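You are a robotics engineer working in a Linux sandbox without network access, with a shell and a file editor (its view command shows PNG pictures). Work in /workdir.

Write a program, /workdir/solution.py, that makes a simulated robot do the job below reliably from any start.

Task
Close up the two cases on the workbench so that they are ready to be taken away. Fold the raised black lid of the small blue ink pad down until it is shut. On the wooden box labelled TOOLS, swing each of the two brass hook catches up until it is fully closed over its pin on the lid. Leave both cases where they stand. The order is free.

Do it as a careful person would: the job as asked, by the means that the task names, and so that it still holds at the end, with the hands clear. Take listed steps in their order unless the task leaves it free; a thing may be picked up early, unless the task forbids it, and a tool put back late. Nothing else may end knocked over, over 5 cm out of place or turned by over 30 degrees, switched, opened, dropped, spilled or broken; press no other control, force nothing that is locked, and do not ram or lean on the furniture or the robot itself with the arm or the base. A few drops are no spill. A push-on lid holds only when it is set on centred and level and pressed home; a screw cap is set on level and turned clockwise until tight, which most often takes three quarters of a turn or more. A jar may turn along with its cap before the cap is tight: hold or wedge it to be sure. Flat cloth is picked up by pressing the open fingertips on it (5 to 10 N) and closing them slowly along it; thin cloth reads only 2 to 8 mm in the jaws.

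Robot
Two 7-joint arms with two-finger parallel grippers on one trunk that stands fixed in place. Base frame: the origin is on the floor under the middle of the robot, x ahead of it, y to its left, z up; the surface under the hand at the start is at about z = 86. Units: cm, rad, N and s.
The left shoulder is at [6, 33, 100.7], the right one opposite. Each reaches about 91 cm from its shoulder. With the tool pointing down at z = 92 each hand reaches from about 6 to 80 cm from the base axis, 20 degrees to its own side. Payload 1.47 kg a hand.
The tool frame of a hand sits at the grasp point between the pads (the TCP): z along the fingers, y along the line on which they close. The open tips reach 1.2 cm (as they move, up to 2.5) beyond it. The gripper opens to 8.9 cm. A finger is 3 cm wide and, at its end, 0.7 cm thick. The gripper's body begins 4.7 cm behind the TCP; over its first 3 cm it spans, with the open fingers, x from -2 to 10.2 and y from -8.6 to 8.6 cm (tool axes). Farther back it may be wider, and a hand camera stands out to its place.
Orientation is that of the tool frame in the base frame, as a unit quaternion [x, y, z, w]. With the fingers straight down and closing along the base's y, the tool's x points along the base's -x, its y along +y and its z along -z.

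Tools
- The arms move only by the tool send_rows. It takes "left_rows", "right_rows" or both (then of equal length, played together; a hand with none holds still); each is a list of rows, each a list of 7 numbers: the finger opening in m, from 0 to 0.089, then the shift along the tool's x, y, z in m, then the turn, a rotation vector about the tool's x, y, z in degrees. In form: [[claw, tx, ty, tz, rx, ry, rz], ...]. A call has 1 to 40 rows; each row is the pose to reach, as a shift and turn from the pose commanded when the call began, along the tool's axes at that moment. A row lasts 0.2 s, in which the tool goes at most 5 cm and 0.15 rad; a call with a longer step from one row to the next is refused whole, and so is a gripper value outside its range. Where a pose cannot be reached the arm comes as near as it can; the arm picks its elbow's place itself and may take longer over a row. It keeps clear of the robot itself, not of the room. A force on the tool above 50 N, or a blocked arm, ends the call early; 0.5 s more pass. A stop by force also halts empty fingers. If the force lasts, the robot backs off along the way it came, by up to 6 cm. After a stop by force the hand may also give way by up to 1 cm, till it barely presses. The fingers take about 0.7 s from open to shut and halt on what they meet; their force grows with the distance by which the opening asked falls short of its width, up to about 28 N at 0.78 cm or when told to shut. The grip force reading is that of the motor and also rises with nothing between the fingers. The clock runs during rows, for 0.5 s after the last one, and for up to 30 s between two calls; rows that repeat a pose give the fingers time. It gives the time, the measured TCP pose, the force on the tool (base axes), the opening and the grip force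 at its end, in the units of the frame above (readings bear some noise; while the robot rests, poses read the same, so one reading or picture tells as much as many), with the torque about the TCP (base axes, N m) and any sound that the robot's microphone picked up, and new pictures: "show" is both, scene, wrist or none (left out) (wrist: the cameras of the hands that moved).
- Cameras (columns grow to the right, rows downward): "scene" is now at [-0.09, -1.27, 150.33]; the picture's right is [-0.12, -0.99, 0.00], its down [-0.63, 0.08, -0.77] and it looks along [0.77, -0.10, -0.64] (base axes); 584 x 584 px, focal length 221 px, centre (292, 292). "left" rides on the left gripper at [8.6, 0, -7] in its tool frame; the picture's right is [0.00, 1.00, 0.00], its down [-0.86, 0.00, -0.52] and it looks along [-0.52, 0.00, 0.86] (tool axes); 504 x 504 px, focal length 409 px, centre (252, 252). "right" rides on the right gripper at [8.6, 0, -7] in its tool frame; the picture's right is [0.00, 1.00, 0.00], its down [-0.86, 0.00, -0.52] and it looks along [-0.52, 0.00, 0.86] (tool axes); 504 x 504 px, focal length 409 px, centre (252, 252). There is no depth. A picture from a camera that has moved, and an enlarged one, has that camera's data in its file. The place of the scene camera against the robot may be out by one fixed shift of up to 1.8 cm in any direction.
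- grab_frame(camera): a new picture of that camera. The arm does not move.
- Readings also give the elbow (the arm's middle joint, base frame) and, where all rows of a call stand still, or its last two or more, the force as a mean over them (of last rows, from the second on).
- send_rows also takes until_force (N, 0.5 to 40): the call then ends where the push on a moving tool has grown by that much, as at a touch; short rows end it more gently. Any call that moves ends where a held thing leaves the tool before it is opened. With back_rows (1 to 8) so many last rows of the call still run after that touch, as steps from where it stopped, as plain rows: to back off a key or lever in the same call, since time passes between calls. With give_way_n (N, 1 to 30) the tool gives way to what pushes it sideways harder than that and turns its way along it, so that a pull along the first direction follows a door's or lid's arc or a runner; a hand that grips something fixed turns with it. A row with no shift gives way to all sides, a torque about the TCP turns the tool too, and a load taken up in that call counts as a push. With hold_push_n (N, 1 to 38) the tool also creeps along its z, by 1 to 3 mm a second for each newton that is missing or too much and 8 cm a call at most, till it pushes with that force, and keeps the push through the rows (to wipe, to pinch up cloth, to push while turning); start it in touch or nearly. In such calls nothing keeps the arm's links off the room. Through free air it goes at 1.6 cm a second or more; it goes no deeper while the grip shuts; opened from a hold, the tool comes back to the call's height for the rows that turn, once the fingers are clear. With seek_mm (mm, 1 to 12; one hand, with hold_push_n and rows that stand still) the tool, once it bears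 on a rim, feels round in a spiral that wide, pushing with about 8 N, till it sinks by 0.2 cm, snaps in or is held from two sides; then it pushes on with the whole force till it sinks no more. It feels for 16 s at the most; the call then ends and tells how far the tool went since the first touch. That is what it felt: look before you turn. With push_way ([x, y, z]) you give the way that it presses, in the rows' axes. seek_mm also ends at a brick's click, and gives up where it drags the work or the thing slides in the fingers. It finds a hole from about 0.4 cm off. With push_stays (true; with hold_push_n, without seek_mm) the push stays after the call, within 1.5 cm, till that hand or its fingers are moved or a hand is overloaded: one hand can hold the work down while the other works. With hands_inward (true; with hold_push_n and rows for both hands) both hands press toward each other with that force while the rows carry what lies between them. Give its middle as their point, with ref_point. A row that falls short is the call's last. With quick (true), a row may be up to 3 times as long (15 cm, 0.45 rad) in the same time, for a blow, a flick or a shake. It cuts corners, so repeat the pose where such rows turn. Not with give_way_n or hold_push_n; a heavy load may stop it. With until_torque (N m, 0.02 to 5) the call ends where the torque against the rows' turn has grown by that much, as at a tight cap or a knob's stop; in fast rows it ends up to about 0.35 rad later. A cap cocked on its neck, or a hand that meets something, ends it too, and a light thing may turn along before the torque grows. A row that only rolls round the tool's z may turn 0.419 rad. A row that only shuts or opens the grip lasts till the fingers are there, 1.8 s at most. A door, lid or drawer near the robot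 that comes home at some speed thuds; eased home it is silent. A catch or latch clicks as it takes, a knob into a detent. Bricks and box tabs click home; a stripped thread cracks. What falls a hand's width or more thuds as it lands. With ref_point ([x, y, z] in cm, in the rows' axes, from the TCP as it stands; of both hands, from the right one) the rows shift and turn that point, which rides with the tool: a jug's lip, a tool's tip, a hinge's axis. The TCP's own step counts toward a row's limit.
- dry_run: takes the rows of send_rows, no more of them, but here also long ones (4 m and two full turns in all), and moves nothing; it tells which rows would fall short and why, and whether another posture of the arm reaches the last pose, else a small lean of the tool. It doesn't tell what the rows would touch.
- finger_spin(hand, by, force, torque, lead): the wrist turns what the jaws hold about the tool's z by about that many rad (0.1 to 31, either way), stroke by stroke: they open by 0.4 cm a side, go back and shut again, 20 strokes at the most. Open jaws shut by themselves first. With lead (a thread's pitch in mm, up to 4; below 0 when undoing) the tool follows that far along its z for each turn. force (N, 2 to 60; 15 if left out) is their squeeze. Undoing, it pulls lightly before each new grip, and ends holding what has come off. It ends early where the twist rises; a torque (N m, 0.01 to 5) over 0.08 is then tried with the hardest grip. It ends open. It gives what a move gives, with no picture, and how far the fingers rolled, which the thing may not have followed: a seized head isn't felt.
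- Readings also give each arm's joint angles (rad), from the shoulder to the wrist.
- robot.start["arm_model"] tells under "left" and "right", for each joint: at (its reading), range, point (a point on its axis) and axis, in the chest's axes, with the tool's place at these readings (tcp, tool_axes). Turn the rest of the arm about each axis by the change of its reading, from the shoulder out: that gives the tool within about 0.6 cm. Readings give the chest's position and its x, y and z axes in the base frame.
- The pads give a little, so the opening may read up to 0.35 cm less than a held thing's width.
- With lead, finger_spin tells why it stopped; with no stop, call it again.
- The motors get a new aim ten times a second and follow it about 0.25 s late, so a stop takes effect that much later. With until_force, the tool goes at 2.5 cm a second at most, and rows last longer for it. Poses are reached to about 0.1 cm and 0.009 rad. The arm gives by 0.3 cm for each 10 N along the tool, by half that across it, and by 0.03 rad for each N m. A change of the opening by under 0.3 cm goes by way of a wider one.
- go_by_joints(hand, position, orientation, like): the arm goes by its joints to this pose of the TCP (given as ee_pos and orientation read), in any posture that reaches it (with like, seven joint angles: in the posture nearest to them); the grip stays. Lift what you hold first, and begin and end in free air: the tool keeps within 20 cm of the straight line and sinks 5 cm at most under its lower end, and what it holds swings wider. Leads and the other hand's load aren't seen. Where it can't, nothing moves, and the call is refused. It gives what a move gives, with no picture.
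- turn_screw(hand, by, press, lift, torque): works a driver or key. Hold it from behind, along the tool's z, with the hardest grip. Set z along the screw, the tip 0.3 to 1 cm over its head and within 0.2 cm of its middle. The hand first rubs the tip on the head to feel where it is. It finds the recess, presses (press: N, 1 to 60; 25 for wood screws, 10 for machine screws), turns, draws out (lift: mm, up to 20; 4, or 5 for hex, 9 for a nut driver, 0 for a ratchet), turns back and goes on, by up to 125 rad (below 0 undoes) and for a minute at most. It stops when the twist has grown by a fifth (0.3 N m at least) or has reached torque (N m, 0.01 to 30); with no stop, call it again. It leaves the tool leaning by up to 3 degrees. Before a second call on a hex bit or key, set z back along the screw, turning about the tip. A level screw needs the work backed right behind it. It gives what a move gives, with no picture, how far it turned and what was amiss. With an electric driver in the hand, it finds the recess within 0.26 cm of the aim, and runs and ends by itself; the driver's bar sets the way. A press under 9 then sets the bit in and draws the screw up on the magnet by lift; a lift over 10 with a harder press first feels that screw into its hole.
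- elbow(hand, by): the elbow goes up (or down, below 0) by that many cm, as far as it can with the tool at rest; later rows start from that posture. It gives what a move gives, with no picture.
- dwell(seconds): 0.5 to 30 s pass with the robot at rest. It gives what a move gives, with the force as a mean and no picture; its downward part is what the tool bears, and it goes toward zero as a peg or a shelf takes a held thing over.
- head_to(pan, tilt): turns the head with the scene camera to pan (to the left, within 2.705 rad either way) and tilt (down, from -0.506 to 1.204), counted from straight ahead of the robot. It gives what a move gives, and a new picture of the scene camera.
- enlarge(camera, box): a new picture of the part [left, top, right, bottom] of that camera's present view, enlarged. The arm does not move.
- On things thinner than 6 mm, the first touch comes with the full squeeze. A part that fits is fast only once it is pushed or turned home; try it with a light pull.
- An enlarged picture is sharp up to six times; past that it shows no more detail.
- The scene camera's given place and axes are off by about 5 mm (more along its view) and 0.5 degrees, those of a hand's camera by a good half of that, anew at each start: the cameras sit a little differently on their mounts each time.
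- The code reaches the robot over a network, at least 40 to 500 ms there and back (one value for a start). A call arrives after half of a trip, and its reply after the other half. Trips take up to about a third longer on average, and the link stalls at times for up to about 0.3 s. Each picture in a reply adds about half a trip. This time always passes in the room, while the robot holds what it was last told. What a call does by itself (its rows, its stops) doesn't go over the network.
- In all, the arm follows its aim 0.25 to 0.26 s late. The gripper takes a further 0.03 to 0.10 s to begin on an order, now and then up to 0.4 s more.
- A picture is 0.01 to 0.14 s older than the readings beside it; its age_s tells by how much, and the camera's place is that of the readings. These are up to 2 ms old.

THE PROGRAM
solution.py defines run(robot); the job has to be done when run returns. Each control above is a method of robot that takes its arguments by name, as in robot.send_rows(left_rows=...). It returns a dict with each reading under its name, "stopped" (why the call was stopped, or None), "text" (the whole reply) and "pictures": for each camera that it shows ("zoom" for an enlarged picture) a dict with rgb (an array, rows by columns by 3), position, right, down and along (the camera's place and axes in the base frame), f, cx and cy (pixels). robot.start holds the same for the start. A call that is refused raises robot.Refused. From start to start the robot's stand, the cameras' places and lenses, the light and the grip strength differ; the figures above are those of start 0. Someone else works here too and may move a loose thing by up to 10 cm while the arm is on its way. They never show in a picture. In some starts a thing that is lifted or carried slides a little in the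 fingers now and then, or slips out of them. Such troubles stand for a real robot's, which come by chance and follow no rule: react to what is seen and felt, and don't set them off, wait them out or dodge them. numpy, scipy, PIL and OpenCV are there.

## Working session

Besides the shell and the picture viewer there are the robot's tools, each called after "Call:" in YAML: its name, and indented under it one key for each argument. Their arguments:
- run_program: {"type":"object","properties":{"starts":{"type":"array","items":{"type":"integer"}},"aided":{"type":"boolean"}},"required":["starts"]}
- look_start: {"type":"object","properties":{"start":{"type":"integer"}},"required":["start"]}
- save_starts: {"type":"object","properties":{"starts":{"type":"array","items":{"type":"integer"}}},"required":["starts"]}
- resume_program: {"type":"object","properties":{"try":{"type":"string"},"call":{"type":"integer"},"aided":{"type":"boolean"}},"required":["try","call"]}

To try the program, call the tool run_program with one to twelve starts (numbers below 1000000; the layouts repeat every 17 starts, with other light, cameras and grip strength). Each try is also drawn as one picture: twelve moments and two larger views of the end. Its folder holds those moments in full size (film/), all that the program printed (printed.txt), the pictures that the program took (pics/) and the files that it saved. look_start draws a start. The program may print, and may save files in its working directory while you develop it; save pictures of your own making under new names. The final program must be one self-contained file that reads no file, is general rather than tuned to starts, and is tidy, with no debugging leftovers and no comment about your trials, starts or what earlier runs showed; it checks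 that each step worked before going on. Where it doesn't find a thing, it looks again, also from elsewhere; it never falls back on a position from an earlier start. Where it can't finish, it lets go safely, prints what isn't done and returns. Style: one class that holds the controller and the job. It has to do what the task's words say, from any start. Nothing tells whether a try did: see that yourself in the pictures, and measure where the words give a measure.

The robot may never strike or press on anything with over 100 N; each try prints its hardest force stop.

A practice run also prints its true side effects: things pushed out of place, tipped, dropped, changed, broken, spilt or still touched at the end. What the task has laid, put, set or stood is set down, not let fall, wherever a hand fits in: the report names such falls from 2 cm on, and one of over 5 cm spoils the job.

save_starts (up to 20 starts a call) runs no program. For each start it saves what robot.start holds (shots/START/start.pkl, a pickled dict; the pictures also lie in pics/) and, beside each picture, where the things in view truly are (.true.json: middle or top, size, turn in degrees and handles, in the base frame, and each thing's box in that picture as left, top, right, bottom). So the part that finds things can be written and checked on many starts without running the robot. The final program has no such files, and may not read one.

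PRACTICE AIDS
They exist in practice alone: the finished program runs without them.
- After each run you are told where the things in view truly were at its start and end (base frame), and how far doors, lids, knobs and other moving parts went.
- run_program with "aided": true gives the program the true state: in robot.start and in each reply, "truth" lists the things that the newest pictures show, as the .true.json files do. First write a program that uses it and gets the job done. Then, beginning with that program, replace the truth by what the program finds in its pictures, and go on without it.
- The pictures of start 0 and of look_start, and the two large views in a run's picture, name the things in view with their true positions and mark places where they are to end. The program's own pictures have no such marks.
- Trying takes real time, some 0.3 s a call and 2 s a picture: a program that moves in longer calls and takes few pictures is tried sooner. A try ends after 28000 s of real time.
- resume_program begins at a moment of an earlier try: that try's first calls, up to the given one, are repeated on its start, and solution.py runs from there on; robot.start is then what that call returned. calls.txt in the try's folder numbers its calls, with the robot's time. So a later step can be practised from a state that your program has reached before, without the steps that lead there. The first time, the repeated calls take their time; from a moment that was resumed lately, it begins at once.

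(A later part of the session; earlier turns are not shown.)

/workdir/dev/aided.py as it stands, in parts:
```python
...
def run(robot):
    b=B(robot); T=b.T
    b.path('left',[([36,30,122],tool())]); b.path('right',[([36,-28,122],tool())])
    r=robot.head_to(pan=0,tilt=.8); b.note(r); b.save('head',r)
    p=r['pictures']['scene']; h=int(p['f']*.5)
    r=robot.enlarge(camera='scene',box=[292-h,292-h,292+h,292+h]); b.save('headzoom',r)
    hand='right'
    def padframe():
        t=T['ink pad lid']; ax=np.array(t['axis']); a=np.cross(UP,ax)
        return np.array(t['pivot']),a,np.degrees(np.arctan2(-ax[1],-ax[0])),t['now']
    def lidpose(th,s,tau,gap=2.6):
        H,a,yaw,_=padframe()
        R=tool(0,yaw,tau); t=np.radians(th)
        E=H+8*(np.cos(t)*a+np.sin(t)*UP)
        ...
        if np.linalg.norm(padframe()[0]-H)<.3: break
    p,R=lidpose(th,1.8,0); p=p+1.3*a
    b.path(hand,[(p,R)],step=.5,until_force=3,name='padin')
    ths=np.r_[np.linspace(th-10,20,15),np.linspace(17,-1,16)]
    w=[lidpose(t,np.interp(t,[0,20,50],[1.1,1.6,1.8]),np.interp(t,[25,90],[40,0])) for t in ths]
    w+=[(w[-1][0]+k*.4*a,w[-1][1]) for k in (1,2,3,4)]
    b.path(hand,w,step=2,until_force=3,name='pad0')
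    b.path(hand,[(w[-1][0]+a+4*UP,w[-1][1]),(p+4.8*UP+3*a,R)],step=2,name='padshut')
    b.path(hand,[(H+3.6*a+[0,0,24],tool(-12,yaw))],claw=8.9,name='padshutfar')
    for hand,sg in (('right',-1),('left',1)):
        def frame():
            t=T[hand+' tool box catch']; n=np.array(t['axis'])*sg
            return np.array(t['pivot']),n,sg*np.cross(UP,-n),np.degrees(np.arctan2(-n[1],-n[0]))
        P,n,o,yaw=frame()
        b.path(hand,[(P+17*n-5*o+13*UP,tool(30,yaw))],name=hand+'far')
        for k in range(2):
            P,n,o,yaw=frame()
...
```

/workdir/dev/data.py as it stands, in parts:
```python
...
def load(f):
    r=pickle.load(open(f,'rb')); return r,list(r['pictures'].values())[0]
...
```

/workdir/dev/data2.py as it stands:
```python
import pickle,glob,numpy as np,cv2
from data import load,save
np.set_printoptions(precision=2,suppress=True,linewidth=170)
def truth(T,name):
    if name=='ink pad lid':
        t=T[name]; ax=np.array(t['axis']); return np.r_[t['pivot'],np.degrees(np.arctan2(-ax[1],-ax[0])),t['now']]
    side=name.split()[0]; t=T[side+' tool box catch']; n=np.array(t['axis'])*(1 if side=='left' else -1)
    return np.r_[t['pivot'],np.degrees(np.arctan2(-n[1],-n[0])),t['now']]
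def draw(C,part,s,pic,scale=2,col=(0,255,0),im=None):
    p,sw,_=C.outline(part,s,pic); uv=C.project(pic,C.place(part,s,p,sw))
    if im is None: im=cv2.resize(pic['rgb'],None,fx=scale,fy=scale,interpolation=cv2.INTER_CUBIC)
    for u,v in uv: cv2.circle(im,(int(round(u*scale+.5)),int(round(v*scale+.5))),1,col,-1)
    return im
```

Create /workdir/solution.py:
```python
"""Folds the ink pad's lid shut and closes the two hooks of the TOOLS box. Units: cm, degrees, N."""
import itertools

import cv2
import numpy as np
from scipy.spatial.transform import Rotation


class CaseCloser:
    """Finds each hinged part by fitting a block model to the edges in a picture, and swings it shut.

    The state of a part is [x, y, z, yaw, angle]: the middle of its hinge in the base frame, the turn
    of its case about the vertical, and how far it stands open. A pose is (TCP position, rotation).
    """

    BENCH = 86.0
    UP = np.array([0.0, 0.0, 1.0])
    SIDES = {'left': 1, 'right': -1}
    OPEN, STRADDLE = 8.9, 2.6       # finger openings
    FINGERTIP = 2.4                 # reach of the nearly shut fingers beyond the TCP
    LID_LENGTH = 7.9
    SHUT = 3.5                      # largest measured angle that counts as shut
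    ATTEMPTS = 4
    DIRECTIONS = 8                  # edge directions told apart in a picture

    # Blocks are (x0, x1, y0, y1, z0, z1) about the hinge, which runs along x; a part opens toward +y.
    PAD = dict(
        fixed=[(-5.5, 5.5, -7.3, -0.1, -1.6, 0.0),          # tray
               (-5.2, 5.2, -6.95, -0.4, 0.0, 0.0)],         # ink
        swinging=[(-5.5, 5.5, -LID_LENGTH, -0.15, 0.0, 0.2)],
        mark=(0.0, -3.7, 0.0), height=1.6, widest=150)
    BOX = dict(
        fixed=[(-20.0, 0.0, -30.5, 5.5, -13.4, 3.65),       # body
               (-20.0, 0.0, -30.5, 5.5, 3.65, 4.5),         # lid
               (0.0, 2.0, -22.5, -2.5, 3.8, 4.5),           # lip of the lid
               (0.0, 0.0, -17.0, -8.0, -6.35, -3.5),        # label
               (0.0, 1.4, -0.28, 0.28, 3.87, 4.43)],        # pin
        swinging=[(0.1, 0.6, -0.7, 1.3, -0.7, 0.7),         # hub
                  (0.1, 0.6, 0.45, 1.3, 0.7, 4.45),         # arm
                  (0.1, 0.6, -0.75, 1.3, 4.45, 5.05),       # nose
                  (0.6, 2.3, 0.7, 1.3, 2.55, 4.4)],         # thumb tab
        mark=(0.0, -12.5, -4.9), height=13.4, widest=100)
    PARTS = (dict(PAD, name='ink pad lid', hook=None, mirror=(1, 1, 1)),
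             dict(BOX, name='right hook', hook='right', mirror=(-1, -1, 1)),
             dict(BOX, name='left hook', hook='left', mirror=(-1, 1, 1)))

    def __init__(self, robot):
        self.robot = robot
        self.readings = robot.start
        self.opening = dict.fromkeys(self.SIDES, self.OPEN)
        self.random = np.random.default_rng(0)
        self.parts = [dict(part, wires=self.wire_frame(part)) for part in self.PARTS]

    # ---------------------------------------------------------------- the job

    def run(self):
        for part in self.parts:
            try:
                problem = self.close(part)
            except self.robot.Refused as refusal:
                problem = f'a call was refused ({refusal})'
            print(f"NOT DONE: {part['name']}: {problem}" if problem else f"{part['name']}: shut")
        try:
            self.park()
        except self.robot.Refused as refusal:
            print(f'NOT DONE: parking the hands ({refusal})')

    def close(self, part):
        """Works on a part until it is seen shut. Returns what is wrong, or None."""
        state = self.search(part, None)
        if state is None:
            return 'not found'
        hand = part['hook'] or ('right' if abs(state[3]) <= 90 else 'left')
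        state = self.inspect(part, hand, state, 'far')
        for attempt in range(self.ATTEMPTS):
            if state is None or state[4] < self.SHUT:
                break
            if part['hook']:
                self.swing_hook(part, hand, state, force=4 + attempt)
            elif state[4] > 40:
                self.fold_lid(part, hand, state)
            else:
                self.press_lid(part, hand, state)
            state = self.inspect(part, hand, np.r_[state[:4], 0], 'near')
        if state is None:
            return 'no clear view of it'
        return None if state[4] < self.SHUT else f'still {state[4]:.0f} degrees open'

    def search(self, part, last):
        """Looks for a part all over the bench, from one viewpoint after another."""
        for picture in self.overviews():
            state = self.locate(part, picture, last, least=0.3)
            if state is not None:
                return state
        return None

    def overviews(self):
        self.park()
        for pan in (0.0, 0.5, -0.5):
            scene = self.robot.head_to(pan=pan, tilt=0.8)['pictures']['scene']
            box = [int(scene[centre] + way * scene['f'] / 2) for way in (-1, 1) for centre in ('cx', 'cy')]
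            yield self.robot.enlarge(camera='scene', box=box)['pictures']['zoom']
        for hand, side in self.SIDES.items():
            self.travel(hand, (np.array([36, 8 * side, self.BENCH + 36]), self.tool(pitch=8)))
            picture = self.robot.grab_frame(camera=hand)['pictures'][hand]
            self.park()
            yield picture

    def inspect(self, part, hand, state, view):
        """Measures a part from close by, stepping back to a wider view whenever it is not seen.

        A measurement counts only where it agrees with the one before, so the case has not just moved.
        """
        for _ in range(8):
            pose = self.viewpoint(part, hand, state, view)
            if view == 'far':
                self.travel(hand, pose)
            elif not self.move(hand, [pose], self.OPEN if part['hook'] else self.STRADDLE, guard=6):
                view = 'far'
                continue
            seen = self.locate(part, self.robot.grab_frame(camera=hand)['pictures'][hand], state, least=0.42)
            if seen is None and view == 'far':
                state = self.search(part, state)
                if state is None:
                    break
            elif seen is None:
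                view = 'far'
            elif view == 'near' and np.linalg.norm(seen[:2] - state[:2]) < 1 and abs(seen[3] - state[3]) < 4:
                return seen
            else:
                state, view = seen, 'near'
        return None

    def viewpoint(self, part, hand, state, view):
        """The pose from which the hand's camera has the 'far' or the 'near' view of a part."""
        if part['hook']:
            offset, pitch = ((17, -5, 13), 30) if view == 'far' else ((8, 1.5, 7), 50)
        elif view == 'far':
            offset, pitch = (0, -3.6, 24), -12
        else:
            edge = -self.LID_LENGTH * np.cos(np.radians(state[4]))
            offset, pitch = (0, max(edge, -2), self.LID_LENGTH + self.FINGERTIP + 3), 0
        return state[:3] + self.axes(part, state)[0] @ offset, self.tool(state[3], pitch)

    def fold_lid(self, part, hand, state):
        """Takes the lid's edge loosely between the fingers and leads it down along its arc."""
        side, start = self.SIDES[hand], state[4]
        front = -self.axes(part, state)[0][:, 1]

        def around_edge(angle, depth, off_middle):
            tool = self.tool(state[3], lean=side * np.interp(angle, (25, 90, 110, 150), (-40, 0, 0, 30)))
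            edge = state[:3] + self.axes(part, np.r_[state[:4], angle])[1] @ (0, -self.LID_LENGTH, 0)
            return edge - tool.apply((0, side * off_middle, self.FINGERTIP - depth)), tool

        if (self.move(hand, [around_edge(start, -2.5, 0)], self.STRADDLE, guard=4)
                and self.move(hand, [around_edge(start, 1.8, 0)], step=0.5, guard=3)):
            # The lid comes to lie on the front finger, which slides out from under it at the end.
            angles = np.r_[np.linspace(start - 10, 20, 15), np.linspace(17, -1, 16)]
            arc = [around_edge(angle, np.interp(angle, (0, 20, 50), (1.0, 1.6, 1.8)), self.STRADDLE / 2)
                   for angle in angles]
            position, tool = arc[-1]
            self.move(hand, arc + [(position + 0.4 * k * front, tool) for k in range(1, 5)], step=2, guard=3)
        position, tool = self.pose(hand)
        self.move(hand, [(position + tool.apply((0, 0, -5)), tool)], step=1)

    def press_lid(self, part, hand, state):
        """Presses a lid that is only ajar down with the fingertips."""
        tool = self.tool(state[3])
        spot = state[:3] + self.axes(part, state)[0] @ (0, -5, self.FINGERTIP)
        above = (spot + (5 * np.tan(np.radians(state[4])) + 2.5) * self.UP, tool)
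        if self.move(hand, [above], 0, guard=4):
            self.move(hand, [(spot - 0.5 * self.UP, tool)], step=0.2, guard=3)
        self.move(hand, [(self.pose(hand)[0] + 3 * self.UP, tool)], step=1)

    def swing_hook(self, part, hand, state, force):
        """Lifts the hook by its tab with the shut fingers and pushes it over until it bears on the pin."""
        tool = self.tool(state[3], pitch=55)
        finger_edge = tool.apply((-1.5, -1.3 * self.SIDES[hand], 0.5))
        front, outward, _ = self.axes(part, state)[0].T

        def at_tab(angle, clearance=0.0):
            tab = (2.5 + clearance, 1.3, np.interp(angle, (0, 70), (4.0, 3.2)))
            return state[:3] + self.axes(part, np.r_[state[:4], angle])[1] @ tab - finger_edge, tool

        start = state[4] + 25
        if (self.move(hand, [at_tab(start, 3.5)], 0, guard=4)
                and self.move(hand, [at_tab(start)], step=0.5, guard=3)):
            angles = np.r_[np.arange(start - 5, 13, -5), np.arange(12, -11, -1.5)]
            self.move(hand, [at_tab(angle) for angle in angles], guard=force)
        free = self.pose(hand)[0] + 0.8 * outward
        self.move(hand, [(free, tool), (free + 4 * front, tool)], step=1)

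    # ---------------------------------------------------------------- the arms

    @staticmethod
    def tool(yaw=0.0, pitch=0.0, lean=0.0):
        """Fingers down, then pitched forward, leant to the left and turned with a case (either way round)."""
        turn = Rotation.from_euler('ZXY', [(yaw + 90) % 180 - 90, lean, -pitch], degrees=True)
        return turn * Rotation.from_quat([0, 1, 0, 0])

    def pose(self, hand):
        return np.array(self.readings[f'{hand}_ee_pos']), Rotation.from_quat(self.readings[f'{hand}_orientation'])

    def is_at(self, hand, pose):
        position, tool = self.pose(hand)
        return np.linalg.norm(position - pose[0]) < 0.8 and (tool.inv() * pose[1]).magnitude() < 0.06

    def move(self, hand, poses, opening=None, step=3.5, guard=None):
        """Goes straight from pose to pose, stopping at a push of guard N. Tells whether it got there."""
        if opening is not None:
            self.opening[hand] = opening
        path = []
        for (start, start_tool), (end, end_tool) in zip([self.pose(hand)] + poses, poses):
            turn = (start_tool.inv() * end_tool).as_rotvec()
            count = int(max(np.linalg.norm(end - start) / step, np.linalg.norm(turn) / 0.12)) + 1
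            path += [(start + share * (end - start), start_tool * Rotation.from_rotvec(share * turn))
                     for share in np.arange(1, count + 1) / count]
        options = {'until_force': guard} if guard else {}
        for first in range(0, len(path), 40):
            origin, frame = self.pose(hand)
            rows = [np.r_[self.opening[hand] / 100, frame.inv().apply(position - origin) / 100,
                          (frame.inv() * tool).as_rotvec(degrees=True)].round(5).tolist()
                    for position, tool in path[first:first + 40]]
            self.readings = self.robot.send_rows(**{f'{hand}_rows': rows}, **options)
            if self.readings['stopped'] or not self.is_at(hand, path[first + len(rows) - 1]):
                return False
        return True

    def travel(self, hand, pose):
        """Goes to a pose high in free air with open fingers, by the joints if the straight way falls short."""
        if not self.move(hand, [pose], self.OPEN) and not self.readings['stopped']:
            self.readings = self.robot.go_by_joints(hand=hand, position=pose[0].tolist(),
                                                    orientation=pose[1].as_quat().tolist())

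    def park(self):
        """Raises both hands to their own sides, clear of the cases and of the head's view."""
        for hand, side in self.SIDES.items():
            pose = np.array([36, 29 * side, self.BENCH + 36]), self.tool()
            if not self.is_at(hand, pose):
                self.travel(hand, pose)

    # ---------------------------------------------------------------- finding the parts

    def locate(self, part, picture, last, least):
        """The state that explains a picture best, or None if less than `least` of its outline is found."""
        maps = self.edge_maps(picture)
        fits = [self.fit(part, guess, picture, maps) for guess in self.guesses(part, picture, last)]
        gain, found, state = max(fits, key=lambda fit: fit[0], default=(0, 0, None))
        if gain < 20 or found < least:
            return None
        # The cases stand on the bench, whose height is known better than a camera's.
        if abs(state[2] - self.BENCH - part['height']) < 1.2:
            state[2] = self.BENCH + part['height']
        return state

    def guesses(self, part, picture, last):
        """Rough states: the last one, and those that go with a white label, blue ink or a shut black lid."""
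        red, _, blue = np.moveaxis(np.log(picture['rgb'].astype(np.float32) + 20), 2, 0)
        height = self.BENCH + part['height'] + part['mark'][2]
        if part['hook']:
            marks = [(middle, yaw % 180 - 90, 70)
                     for middle, yaw in self.patches(picture, blue, height, (7.5, 13), (1.5, 7))]
        else:
            marks = [(middle, yaw + way, 100) for way in (0, 180)
                     for middle, yaw in self.patches(picture, blue - red, height, (9, 13), (4.5, 9.5))]
            if last is not None and last[4] < self.SHUT:
                marks += [(middle, last[3] + (yaw - last[3] + 90) % 180 - 90, 0)
                          for middle, yaw in self.patches(picture, -red, height, (9, 13), (6, 9.5))
                          if np.linalg.norm(middle - last[:3]) < 16]
        guesses = [] if last is None else [last]
        for middle, yaw, angle in marks:
            state = np.r_[middle, (yaw + 180) % 360 - 180, angle]
            state[:3] -= self.axes(part, state)[0] @ part['mark']
            guesses.append(state)
        return guesses

    def patches(self, picture, channel, height, lengths, widths):
        """Middle and yaw of each patch that stands out in a channel and, at this height, has such a size."""
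        found = []
        channel = cv2.GaussianBlur(channel, (0, 0), 1.0)
        for level in np.linspace(channel.max(), channel.min(), 12)[1:-1]:
            for contour in cv2.findContours(np.uint8(channel > level), cv2.RETR_LIST, cv2.CHAIN_APPROX_SIMPLE)[0]:
                if cv2.contourArea(contour) < 80:
                    continue
                flat = np.float32(self.cast(picture, contour[:, 0], height)[:, :2])
                middle, (length, width), yaw = cv2.minAreaRect(flat)
                if length < width:
                    length, width, yaw = width, length, yaw + 90
                if (lengths[0] < length < lengths[1] and widths[0] < width < widths[1]
                        and cv2.contourArea(flat) > 0.7 * length * width
                        and all(np.linalg.norm(other[:2] - middle) > 1.5 for other, _ in found)):
                    found.append((np.r_[middle, height], yaw))
        return found

    def edge_maps(self, picture):
        """For each of several reaches in pixels, one map per direction of how near and clear an edge is."""
        image = cv2.GaussianBlur(np.log(picture['rgb'].astype(np.float32) + 20), (0, 0), 1.0)
        du, dv = (cv2.Sobel(image, cv2.CV_32F, *order) / 8 for order in ((1, 0), (0, 1)))
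        uu, uv, vv = (du * du).sum(2), (du * dv).sum(2), (dv * dv).sum(2)
        slope, normal = np.sqrt(uu + vv), np.arctan2(2 * uv, uu - vv) / 2
        strength = slope ** 2 / (slope ** 2 + (3 * np.median(slope) + 0.005) ** 2)
        v, u = np.indices(slope.shape, dtype=np.float32)
        for way in (1, -1):
            beside = cv2.remap(slope, u + way * np.cos(normal), v + way * np.sin(normal), cv2.INTER_LINEAR)
            strength *= slope >= beside
        layers = [strength * np.exp(-8 * np.sin(normal - k * np.pi / self.DIRECTIONS) ** 2)
                  for k in range(self.DIRECTIONS)]
        maps = {}
        for reach in (1, 2, 4, 8):
            disc = cv2.getStructuringElement(cv2.MORPH_ELLIPSE, (2 * reach + 1, 2 * reach + 1))
            maps[reach] = np.array([cv2.GaussianBlur(cv2.dilate(layer, disc), (0, 0), reach) for layer in layers])
        return maps

    def fit(self, part, guess, picture, maps):
        """Fits the case, then the angle, then both. Returns the two figures of `rate` and the state."""
        state = self.refine(part, guess, (1.0, 1.0, 0.6, 3.0, 3.0), picture, [maps[8], maps[4], maps[2]])
        state = max((np.r_[state[:4], angle] for angle in range(0, part['widest'] + 1, 3)),
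                    key=lambda swung: self.rate(part, swung, picture, maps[2])[0])
        state = self.refine(part, state, (0.4, 0.4, 0.4, 1.0, 3.0), picture, [maps[4], maps[2], maps[1]])
        return (*self.rate(part, state, picture, maps[1]), state)

    def refine(self, part, guess, spread, picture, edge_maps):
        """Cross-entropy search round a guess, on ever sharper edge maps."""
        state, covariance = guess, np.diag(np.square(spread))
        for edges in edge_maps:
            outline = self.outline(part, state, picture)
            if len(outline[0]) < 20:
                break
            for _ in range(4):
                states = self.random.multivariate_normal(state, covariance, 300)
                score = self.support(part, states, outline, picture, edges).mean(1)
                score -= 0.01 * np.square((states - guess) / spread).mean(1)
                best = states[np.argsort(-score)[:40]]
                state, covariance = best.mean(0), 1.4 * np.cov(best.T)
            covariance *= 2
        return state.copy()

    def rate(self, part, state, picture, edges):
        """How much more edge a state explains than chance would, and what share of its outline is found."""
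        outline = self.outline(part, state, picture)
        support, swinging = self.support(part, state, outline, picture, edges), outline[1]
        if swinging.sum() < 10:
            return -np.inf, 0.0
        return (support - 0.3).sum(), min(support.mean(), support[swinging].mean())

    def support(self, part, state, outline, picture, edges):
        """The edge map's value under each point of an outline, for one state or for rows of states."""
        points, swinging, direction = outline
        pixels = np.rint(self.project(picture, self.place(part, state, points, swinging))).astype(int)
        pixels = pixels.clip(0, np.subtract(edges.shape[:0:-1], 1))
        return edges[direction, pixels[..., 1], pixels[..., 0]]

    # ---------------------------------------------------------------- geometry

    @staticmethod
    def wire_frame(part):
        """Points along all edges of a part's blocks, the way each edge runs, and whether it swings."""
        wires = []
        for kind in ('swinging', 'fixed'):
            for block, axis in itertools.product(part[kind], range(3)):
                spans = [set(block[k:k + 2]) for k in (0, 2, 4)]
                spans[axis] = np.arange(block[2 * axis] + 0.1, block[2 * axis + 1] - 0.1, 0.2)
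                wires += [(point, np.eye(3)[axis], kind == 'swinging') for point in itertools.product(*spans)]
        return [np.array(column) for column in zip(*wires)]

    def outline(self, part, state, picture):
        """The wire frame's points that the camera sees, thinned out, with each edge's direction there."""
        points, along, swinging = part['wires']
        placed = self.place(part, state, points, swinging)
        pixels = self.project(picture, placed)
        seen = np.all((pixels > 2) & (pixels < np.subtract(picture['rgb'].shape[1::-1], 3)), axis=1)
        for kind, axes in zip(('fixed', 'swinging'), self.axes(part, state)):
            eye = (picture['position'] - state[:3]) @ axes
            rays = (placed - picture['position']) @ axes + 1e-9
            for block in part[kind]:
                low, high = np.add(block[::2], 0.02), np.subtract(block[1::2], 0.02)
                if np.all(low < high):
                    crossings = np.array([(low - eye) / rays, (high - eye) / rays])
                    enters, leaves = crossings.min(0).max(1), crossings.max(0).min(1)
                    seen &= enters >= np.minimum(leaves, 1)
        du, dv = (self.project(picture, self.place(part, state, points + 0.1 * along, swinging)) - pixels).T
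        direction = np.rint(np.arctan2(du, -dv) / np.pi * self.DIRECTIONS).astype(int) % self.DIRECTIONS
        cells = (pixels // 5) @ (1e4, 10) + direction
        kept = np.flatnonzero(seen)[np.unique(cells[seen], return_index=True)[1]]
        return points[kept], swinging[kept], direction[kept]

    @staticmethod
    def axes(part, state):
        """Axes (as columns) of the case and of its swinging part, for one state or for rows of states."""
        case = Rotation.from_rotvec(state[..., 3:4] * (0, 0, 1), degrees=True).as_matrix() * part['mirror']
        return case, case @ Rotation.from_rotvec(state[..., 4:5] * (-1, 0, 0), degrees=True).as_matrix()

    def place(self, part, state, points, swinging):
        """A part's own points in the base frame."""
        fixed, swung = (points @ np.swapaxes(axes, -1, -2) for axes in self.axes(part, state))
        return np.where(swinging[:, None], swung, fixed) + state[..., None, :3]

    @staticmethod
    def project(picture, points):
        """The pixels at which points of the base frame appear."""
        view = (points - picture['position']) @ np.transpose([picture[k] for k in ('right', 'down', 'along')])
        return view[..., :2] / np.maximum(view[..., 2:], 1e-3) * picture['f'] + (picture['cx'], picture['cy'])

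    @staticmethod
    def cast(picture, pixels, height):
        """The points at this height that appear at these pixels."""
        view = np.c_[(pixels - (picture['cx'], picture['cy'])) / picture['f'], np.ones(len(pixels))]
        rays = view @ np.array([picture[k] for k in ('right', 'down', 'along')])
        return picture['position'] + rays * (height - picture['position'][2]) / np.minimum(rays[:, 2:], -1e-3)


def run(robot):
    CaseCloser(robot).run()
```

```text
Existing file was successfully overwritten at /workdir/solution.py
```

```bash
cd /workdir && cp solution.py dev/final.py && cat > dev/offline.py <<'EOF'
import sys,time,os,types; os.environ['OMP_NUM_THREADS']='1'; os.environ['OPENBLAS_NUM_THREADS']='1'; sys.path.insert(0,'dev')
from data2 import *
from final import CaseCloser
cv2.setNumThreads(1)
C=CaseCloser(types.SimpleNamespace(start={})); P={p['name']:p for p in C.parts}
R=np.random.default_rng(0)
def degrade(pic,mode):
    a=pic['rgb'].astype(np.float32)
    if mode==1: a=cv2.GaussianBlur(a,(0,0),1.3)*.6+R.normal(size=a.shape)*3
    if mode==2: a=a*np.array([1.15,1.3,1.5])+R.normal(size=a.shape)*5
    return dict(pic,rgb=np.clip(a,0,255).astype(np.uint8))
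mode=int(sys.argv[1]); res={}
for st in range(2,14):
  for n,name in (('headzoom','ink pad lid'),('headzoom','left hook'),('headzoom','right hook'),('padfar','ink pad lid'),('padnear','ink pad lid'),('padshut','ink pad lid'),('padshutfar','ink pad lid'),('rightfar','right hook'),('leftfar','left hook'),('rightnear','right hook'),('leftnear','left hook'),('rightshut','right hook'),('leftshut','left hook')):
    r,pic=load(glob.glob(f'runs/010_start{st}/*_{n}.pkl')[0]); t=truth(r['T'],name); part=P[name]; pic=degrade(pic,mode)
    last=None if n=='headzoom' else t+R.normal(size=5)*[.5,.5,0,1,0]
    t0=time.time(); maps=C.edge_maps(pic)
    F=sorted([C.fit(part,g,pic,maps) for g in C.guesses(part,pic,last)],key=lambda f:-f[0])
    if not F: print('NONE',st,n,name); continue
    wrong=[f[0] for f in F if np.abs(f[2]-t)[:3].max()>3]
    res.setdefault((n,name),[]).append([*(F[0][2]-t),F[0][0],F[0][1],max(wrong+[-9]),time.time()-t0])
for k,v in res.items():
    v=np.array(v); print(mode,k,'maxerr',np.abs(v[:,:5]).max(0),'min gain/found',v[:,5:7].min(0),'best wrong',v[:,7].max().round(),'t',v[:,8].mean().round(1))
EOF
(python3 dev/offline.py 0 & python3 dev/offline.py 1 > /tmp/o1; wait; cat /tmp/o1)
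```

```text
0 ('headzoom', 'ink pad lid') maxerr [1.91 1.21 0.54 1.03 2.42] min gain/found [55.51  0.68] best wrong 45.0 t 1.0
0 ('headzoom', 'left hook') maxerr [1.34 1.3  1.78 0.84 4.81] min gain/found [78.58  0.31] best wrong -9.0 t 3.3
0 ('headzoom', 'right hook') maxerr [1.37 1.22 1.72 1.28 4.3 ] min gain/found [78.67  0.36] best wrong -9.0 t 3.3
0 ('padfar', 'ink pad lid') maxerr [0.33 0.29 0.64 0.54 1.4 ] min gain/found [92.3   0.62] best wrong 89.0 t 1.5
0 ('padnear', 'ink pad lid') maxerr [0.35 0.29 0.69 0.45 0.47] min gain/found [178.58   0.67] best wrong 124.0 t 2.3
0 ('padshut', 'ink pad lid') maxerr [0.44 0.3  0.65 0.54 0.89] min gain/found [78.55  0.72] best wrong 52.0 t 2.3
0 ('padshutfar', 'ink pad lid') maxerr [0.36 0.27 0.51 0.48 1.98] min gain/found [48.19  0.75] best wrong 25.0 t 1.9
0 ('rightfar', 'right hook') maxerr [0.33 0.3  0.52 0.83 1.6 ] min gain/found [135.28   0.51] best wrong -9.0 t 2.7
0 ('leftfar', 'left hook') maxerr [0.39 0.57 0.63 0.73 1.11] min gain/found [115.23   0.47] best wrong 2.0 t 3.2
0 ('rightnear', 'right hook') maxerr [0.46 0.38 0.45 0.73 1.27] min gain/found [129.55   0.59] best wrong 24.0 t 2.0
0 ('leftnear', 'left hook') maxerr [0.53 0.52 0.56 0.79 2.  ] min gain/found [127.3    0.58] best wrong 88.0 t 2.5
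0 ('rightshut', 'right hook') maxerr [0.47 0.27 0.44 0.71 0.68] min gain/found [130.91   0.57] best wrong 3.0 t 1.9
0 ('leftshut', 'left hook') maxerr [0.49 0.58 0.49 0.62 1.18] min gain/found [112.39   0.5 ] best wrong 80.0 t 2.7
1 ('headzoom', 'ink pad lid') maxerr [1.89 1.26 0.86 0.98 3.16] min gain/found [26.01  0.48] best wrong 20.0 t 1.5
1 ('headzoom', 'left hook') maxerr [1.27 1.26 1.66 0.86 6.  ] min gain/found [-2.02  0.19] best wrong -9.0 t 2.6
1 ('headzoom', 'right hook') maxerr [ 1.24  1.2   1.59  1.   11.22] min gain/found [-5.45  0.17] best wrong -9.0 t 2.8
1 ('padfar', 'ink pad lid') maxerr [0.29 0.22 0.72 0.55 1.51] min gain/found [50.26  0.5 ] best wrong 47.0 t 1.6
1 ('padnear', 'ink pad lid') maxerr [0.33 0.31 0.78 0.41 0.5 ] min gain/found [105.02   0.44] best wrong 69.0 t 2.4
1 ('padshut', 'ink pad lid') maxerr [0.44 0.31 0.61 0.5  0.92] min gain/found [50.38  0.58] best wrong 35.0 t 2.3
1 ('padshutfar', 'ink pad lid') maxerr [0.37 0.25 0.64 0.58 1.29] min gain/found [32.34  0.63] best wrong 6.0 t 1.9
1 ('rightfar', 'right hook') maxerr [0.38 0.32 0.54 0.83 1.92] min gain/found [29.51  0.31] best wrong -9.0 t 2.7
1 ('leftfar', 'left hook') maxerr [0.4  0.59 0.65 0.65 2.32] min gain/found [18.95  0.25] best wrong -9.0 t 2.7
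1 ('rightnear', 'right hook') maxerr [0.51 0.37 0.49 0.65 1.25] min gain/found [51.37  0.41] best wrong -9.0 t 1.8
1 ('leftnear', 'left hook') maxerr [0.66 0.51 0.6  1.11 1.65] min gain/found [49.19  0.37] best wrong 47.0 t 2.5
1 ('rightshut', 'right hook') maxerr [0.44 0.26 0.44 0.65 0.72] min gain/found [64.98  0.41] best wrong -9.0 t 1.9
1 ('leftshut', 'left hook') maxerr [0.57 0.58 0.55 0.94 1.08] min gain/found [36.61  0.34] best wrong 43.0 t 2.5
```

```bash
cd /workdir && cat > dev/logwrap.py <<'EOF'


import pickle
np.set_printoptions(precision=2,suppress=True,linewidth=200)
class Logged(CaseCloser):
    def log(s,*a):
        with open('log.txt','a') as f: print(s.readings.get('time_s'),*a,file=f)
    def fit(s,part,guess,picture,maps):
        r=super().fit(part,guess,picture,maps); s.fits.append(r); return r
    def locate(s,part,picture,last,*a,**k):
        s.fits=[]; r=super().locate(part,picture,last,*a,**k); s.n=getattr(s,'n',0)+1
        F=sorted(s.fits,key=lambda f:-f[0])
        pickle.dump(dict(pic=picture,name=part['name'],last=last,seen=r),open('%02d.pkl'%s.n,'wb'))
        s.log('LOC',s.n,part['name'],r,'|',[(round(float(f[0])),round(float(f[1]),2),round(f[2][3]),round(f[2][4])) for f in F[:4]],F[0][2][2].round(2) if F else '')
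        return r
    def move(s,hand,poses,*a,**k):
        r=super().move(hand,poses,*a,**k); L=s.readings
        s.log('MOVE',hand,len(poses),k,r,'goal',poses[-1][0],'err',L[hand+'_ee_pos']-poses[-1][0],round(float((s.pose(hand)[1].inv()*poses[-1][1]).magnitude()),3),'F',L[hand+'_ft_force'],(L['stopped'] or '')[:60],'q',L[hand+'_joint angles'],'THUD' if 'thud' in L['text'] else '')
        return r
def run(robot):
    Logged(robot).run()
EOF
cat dev/final.py dev/logwrap.py > solution.py
```

```text
(no output)
```

Call:
run_program:
  starts: [20,21]

```text
start 20: the program crashed; ended at 82 s after 27 calls; force stops 0; side effects: none; picture: runs/011_start20/film.png
truly, at the start (base frame, cm): ink pad lid middle [42.0, -0.5, 91.5], turned to 100.2 degrees (shut 0.0, open 150.0); left tool box catch middle [57.7, 12.1, 99.6], turned to 70.0 degrees (shut 0.0, open 70.0); right tool box catch middle [57.7, -18.1, 99.6], turned to 70.0 degrees (shut 0.0, open 70.0); ink pad middle [42.0, -5.0, 86.8], turned 0.0 degrees; tool box lid middle [67.9, -3.0, 103.5], turned to -0.0 degrees (shut 0.0, open 105.0)
truly, at the end (base frame, cm): ink pad lid middle [41.9, -5.0, 87.7], turned to -0.0 degrees (shut 0.0, open 150.0); left tool box catch middle [57.7, 12.1, 99.6], turned to 70.0 degrees (shut 0.0, open 70.0); right tool box catch middle [57.7, -16.2, 101.9], turned to 0.0 degrees (shut 0.0, open 70.0); tool box lid middle [67.9, -3.0, 103.5], turned to -0.0 degrees (shut 0.0, open 105.0); ink pad middle [41.9, -4.7, 86.8], turned 0.0 degrees; tool box middle [68.4, -3.0, 94.5], turned -90.0 degrees; sensor cable middle [78.8, -32.5, 76.7]
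truly, parts that move: ink pad lid turns from 0 (shut) to 150 (open) degrees: 100.2 at the start, -0 to 100.2 on the way, -0 at the end; left tool box catch turns from 0 (shut) to 70 (open) degrees: 70 at the start, 70 to 70 on the way, 70 at the end; right tool box catch turns from 0 (shut) to 70 (open) degrees: 70 at the start, -0 to 70 on the way, 0 at the end; tool box lid turns from 0 (shut) to 105 (open) degrees: -0 at the start, -0 to -0 on the way, -0 at the end
ink pad lid: shut
Traceback (most recent call last):
  File "solution.py", line 434, in run
    Logged(robot).run()
    ~~~~~~~~~~~~~~~~~^^
  File "solution.py", line 59, in run
    problem = self.close(part)
  File "solution.py", line 84, in close
    state = self.inspect(part, hand, np.r_[state[:4], 0], 'near')
  File "solution.py", line 121, in inspect
    seen = self.locate(part, self.robot.grab_frame(camera=hand)['pictures'][hand], state, least=0.42)
  File "solution.py", line 427, in locate
    s.log('LOC',s.n,part['name'],r,'|',[(round(float(f[0])),round(float(f[1]),2),round(f[2][3]),round(f[2][4])) for f in F[:4]],F[0][2][2].round(2) if F else '')
                                         ~~~~~^^^^^^^^^^^^^
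OverflowError: cannot convert float infinity to integer

start 21: the program crashed; ended at 84 s after 27 calls; force stops 0; side effects: none; picture: runs/011_start21/film.png
truly, at the start (base frame, cm): ink pad lid middle [42.0, 9.5, 91.5], turned to 100.2 degrees (shut 0.0, open 150.0); left tool box catch middle [57.7, 22.0, 99.6], turned to 70.0 degrees (shut 0.0, open 70.0); right tool box catch middle [57.7, -8.1, 99.6], turned to 70.0 degrees (shut 0.0, open 70.0); tool box lid middle [67.9, 7.0, 103.5], turned to -0.0 degrees (shut 0.0, open 105.0); ink pad middle [42.0, 5.0, 86.8], turned 0.0 degrees
truly, at the end (base frame, cm): ink pad lid middle [42.0, 4.8, 87.7], turned to -0.0 degrees (shut 0.0, open 150.0); left tool box catch middle [57.7, 22.0, 99.6], turned to 70.0 degrees (shut 0.0, open 70.0); right tool box catch middle [57.7, -6.3, 101.9], turned to 1.5 degrees (shut 0.0, open 70.0); tool box lid middle [67.9, 7.0, 103.5], turned to -0.0 degrees (shut 0.0, open 105.0); ink pad middle [42.0, 5.1, 86.8], turned 0.0 degrees; tool box middle [68.4, 7.0, 94.5], turned -90.0 degrees; sensor cable middle [78.8, -22.5, 76.7]
truly, parts that move: ink pad lid turns from 0 (shut) to 150 (open) degrees: 100.2 at the start, -0 to 100.2 on the way, -0 at the end; left tool box catch turns from 0 (shut) to 70 (open) degrees: 70 at the start, 70 to 70 on the way, 70 at the end; right tool box catch turns from 0 (shut) to 70 (open) degrees: 70 at the start, 1.5 to 70 on the way, 1.5 at the end; tool box lid turns from 0 (shut) to 105 (open) degrees: -0 at the start, -0 to -0 on the way, -0 at the end
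ink pad lid: shut
Traceback (most recent call last):
  File "solution.py", line 434, in run
    Logged(robot).run()
    ~~~~~~~~~~~~~~~~~^^
  File "solution.py", line 59, in run
    problem = self.close(part)
  File "solution.py", line 84, in close
    state = self.inspect(part, hand, np.r_[state[:4], 0], 'near')
  File "solution.py", line 121, in inspect
    seen = self.locate(part, self.robot.grab_frame(camera=hand)['pictures'][hand], state, least=0.42)
  File "solution.py", line 427, in locate
    s.log('LOC',s.n,part['name'],r,'|',[(round(float(f[0])),round(float(f[1]),2),round(f[2][3]),round(f[2][4])) for f in F[:4]],F[0][2][2].round(2) if F else '')
                                         ~~~~~^^^^^^^^^^^^^
OverflowError: cannot convert float infinity to integer
```

```bash
cd /workdir && sed -i 's/round(float(f\[0\]))/round(max(float(f[0]),-999))/' dev/logwrap.py && cat dev/final.py dev/logwrap.py > solution.py; cat runs/011_start21/log.txt | cut -c1-260; grep -n "until_force" runs/011_start21/calls.txt | cut -c1-100 | head -3; tail -8 runs/011_start20/log.txt | cut -c1-260
```

```text
1.5 MOVE left 1 {} True goal [ 36.  29. 122.] err [0.07 0.17 0.  ] 0.003 F [0.9, -0.8, 0.0]  q [1.234, -0.635, -0.595, 1.7, -0.367, 1.965, -2.555] 
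3.4 MOVE right 1 {} True goal [ 36. -29. 122.] err [0.05 0.17 0.19] 0.003 F [0.3, 0.6, 0.1]  q [0.6, -0.469, -0.286, 1.712, -0.133, 1.881, -2.84] 
3.4 LOC 1 ink pad lid [ 43.04   8.12  87.6   -0.07 101.27] | [(53, 0.69, 0, 101), (26, 0.28, -180, 96), (5, 0.3, 88, 86), (-3, 0.27, -94, 53)] 87.6
10.4 MOVE right 1 {} True goal [ 43.04   4.52 111.6 ] err [ 0.11 -0.43 -0.27] 0.005 F [0.7, 0.2, 0.2]  q [0.747, 0.36, -0.042, 1.134, 0.152, 1.806, -2.407] 
10.4 LOC 2 ink pad lid [ 41.53   8.51  87.6    0.11 101.48] | [(113, 0.68, 0, 101), (113, 0.68, 0, 101), (78, 0.39, -180, 84)] 87.6
18.3 MOVE right 1 {'guard': 6} True goal [ 41.52  10.08 100.9 ] err [-0.11  0.19  0.  ] 0.006 F [0.4, 0.4, 0.0]  q [0.874, 0.286, 0.01, 1.555, 0.003, 1.302, -2.26] 
18.3 LOC 3 ink pad lid [ 41.55   8.48  87.6    0.26 100.58] | [(197, 0.69, 0, 101), (195, 0.69, 0, 101), (113, 0.36, 180, 145)] 87.6
22.0 MOVE right 1 {'guard': 4} True goal [ 41.55   9.93 100.27] err [0.   0.11 0.11] 0.004 F [-0.2, 0.5, 1.1]  q [0.873, 0.279, 0.009, 1.581, -0.003, 1.278, -2.26] 
24.6 MOVE right 1 {'step': 0.5, 'guard': 3} True goal [41.55  9.93 95.97] err [ 0.02 -0.02 -0.06] 0.006 F [-0.7, 0.0, 0.1]  q [0.864, 0.298, 0.017, 1.684, -0.007, 1.159, -2.269] 
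34.6 MOVE right 35 {'step': 2, 'guard': 3} True goal [41.6  -0.93 89.37] err [-0.14 -0.05 -0.16] 0.006 F [-0.5, -0.3, -0.9]  q [-1.023, 0.859, 1.532, 2.482, -0.628, 0.37, -2.231] THUD
36.5 MOVE right 1 {'step': 1} True goal [41.45 -4.18 93.06] err [ 0.06 -0.    0.17] 0.0 F [0.3, -0.4, 0.1]  q [-1.22, 0.93, 1.717, 2.494, -0.595, 0.539, -2.257] 
42.4 MOVE right 1 {'guard': 6} True goal [ 41.56   6.48 100.9 ] err [ 0.1  -0.14 -0.11] 0.004 F [-0.3, 0.3, -0.1]  q [-0.223, 0.483, 1.309, 1.676, -0.473, 1.356, -1.983] 
42.4 LOC 4 ink pad lid [41.46  8.7  87.6   0.35  0.39] | [(86, 0.78, 0, 0), (85, 0.77, 0, 0), (45, 0.51, -180, 19), (21, 0.35, 0, 84)] 87.6
48.5 MOVE right 1 {} True goal [ 36. -29. 122.] err [0.09 0.22 0.16] 0.004 F [-0.3, 0.5, 0.2]  q [-1.482, 0.829, 2.471, 1.66, -0.56, 2.11, -2.29] 
48.5 LOC 5 right hook [58.73 -6.41 99.4   0.06 72.49] | [(99, 0.37, 0, 72), (-65, 0.13, -1, 96)] 99.4
54.8 MOVE right 1 {} True goal [ 41.73  -1.43 112.4 ] err [ 0.07  0.05 -0.15] 0.01 F [0.8, -0.6, 0.3]  q [-1.272, 0.41, 2.367, 1.99, -0.787, 1.279, -1.859] 
54.8 LOC 6 right hook [57.95 -5.65 99.4   0.29 69.32] | [(157, 0.57, 0, 69), (157, 0.57, 0, 69)] 99.4
63.2 MOVE right 1 {'guard': 6} True goal [ 49.96  -7.19 106.4 ] err [-0.13 -0.15 -0.01] 0.008 F [0.8, -0.3, -0.7]  q [-1.473, 0.497, 2.3, 2.327, -1.365, 0.923, -1.599] 
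63.2 LOC 7 right hook [58.14 -5.74 99.4   0.5  68.62] | [(176, 0.62, 1, 69), (-8, 0.04, -57, 63)] 99.4
70.4 MOVE right 1 {'guard': 4} True goal [ 50.91 -10.21  96.96] err [ 0.02 -0.16 -0.12] 0.007 F [-0.3, 0.0, 0.6]  q [-1.527, 0.356, 2.149, 2.489, -1.773, 0.702, -1.194] 
72.6 MOVE right 1 {'step': 0.5, 'guard': 3} True goal [ 54.41 -10.18  96.96] err [0.14 0.07 0.12] 0.005 F [-0.3, -0.2, 0.8]  q [-1.452, 0.197, 1.997, 2.37, -1.749, 0.557, -1.189] 
79.7 MOVE right 32 {'guard': 4} True goal [ 54.39  -7.62 102.63] err [-0.14  0.08  0.04] 0.006 F [-0.1, -1.7, 1.0]  q [-1.47, 0.286, 2.131, 2.299, -1.538, 0.689, -1.417] 
81.5 MOVE right 2 {'step': 1} True goal [ 50.26  -8.37 102.67] err [ 0.07 -0.08 -0.01] 0.003 F [0.0, -0.1, -0.5]  q [-1.517, 0.456, 2.265, 2.423, -1.576, 0.84, -1.4] 
83.8 MOVE right 1 {'guard': 6} True goal [ 50.15  -7.31 106.4 ] err [-0.07  0.02 -0.05] 0.006 F [1.0, -0.1, 0.2]  q [-1.478, 0.487, 2.295, 2.321, -1.365, 0.906, -1.597] 
52.0 LOC 6 right hook [ 58.49 -15.25  99.4   -0.31  69.55] | [(155, 0.52, 0, 70), (154, 0.53, 0, 69)] 99.4
61.2 MOVE right 1 {'guard': 6} True goal [ 50.48 -16.71 106.4 ] err [ 0.11  0.08 -0.16] 0.007 F [0.0, 0.0, -0.1]  q [1.241, -0.609, -0.681, 2.475, -1.344, 0.764, -1.754] 
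61.2 LOC 7 right hook [ 58.53 -15.3   99.4    0.4   70.03] | [(158, 0.65, 0, 70), (9, 0.04, -56, 75)] 99.4
68.4 MOVE right 1 {'guard': 4} True goal [ 51.3  -19.73  96.88] err [ 0.02 -0.02  0.05] 0.005 F [0.5, 0.5, -0.4]  q [1.192, -0.48, -0.869, 2.606, -1.915, 0.536, -1.279] 
70.7 MOVE right 1 {'step': 0.5, 'guard': 3} True goal [ 54.8  -19.7   96.88] err [-0.08  0.    0.07] 0.006 F [-0.4, -1.0, 0.1]  q [1.276, -0.34, -0.986, 2.485, -1.937, 0.447, -1.237] 
76.9 MOVE right 32 {'guard': 4} False goal [ 54.78 -17.18 102.63] err [-0.04 -0.93 -0.19] 0.004 F [0.2, 0.1, -0.4] stopped in row 28 (right hand): the force on the tool change q [1.211, -0.431, -0.838, 2.454, -1.663, 0.515, -1.503] 
78.6 MOVE right 2 {'step': 1} True goal [ 50.75 -18.94 102.44] err [-0.07 -0.08 -0.08] 0.004 F [0.3, 0.0, -0.3]  q [1.124, -0.595, -0.719, 2.592, -1.651, 0.606, -1.534] 
81.2 MOVE right 1 {'guard': 6} True goal [ 50.55 -16.86 106.4 ] err [0.02 0.17 0.03] 0.004 F [0.1, -0.2, -0.2]  q [1.194, -0.6, -0.654, 2.478, -1.316, 0.723, -1.791] 
```

```bash
cd /workdir && sed -i 's/np.arange(12, -11, -1.5)/np.arange(12, -17, -1.5)/; s/SHUT = 3.5  /SHUT = 2.5  /' dev/final.py && cat dev/final.py dev/logwrap.py > solution.py; grep -n "SHUT =\|-17, -1.5" solution.py
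```

```text
22:    SHUT = 2.5                      # largest measured angle that counts as shut
188:            angles = np.r_[np.arange(start - 5, 13, -5), np.arange(12, -17, -1.5)]
```

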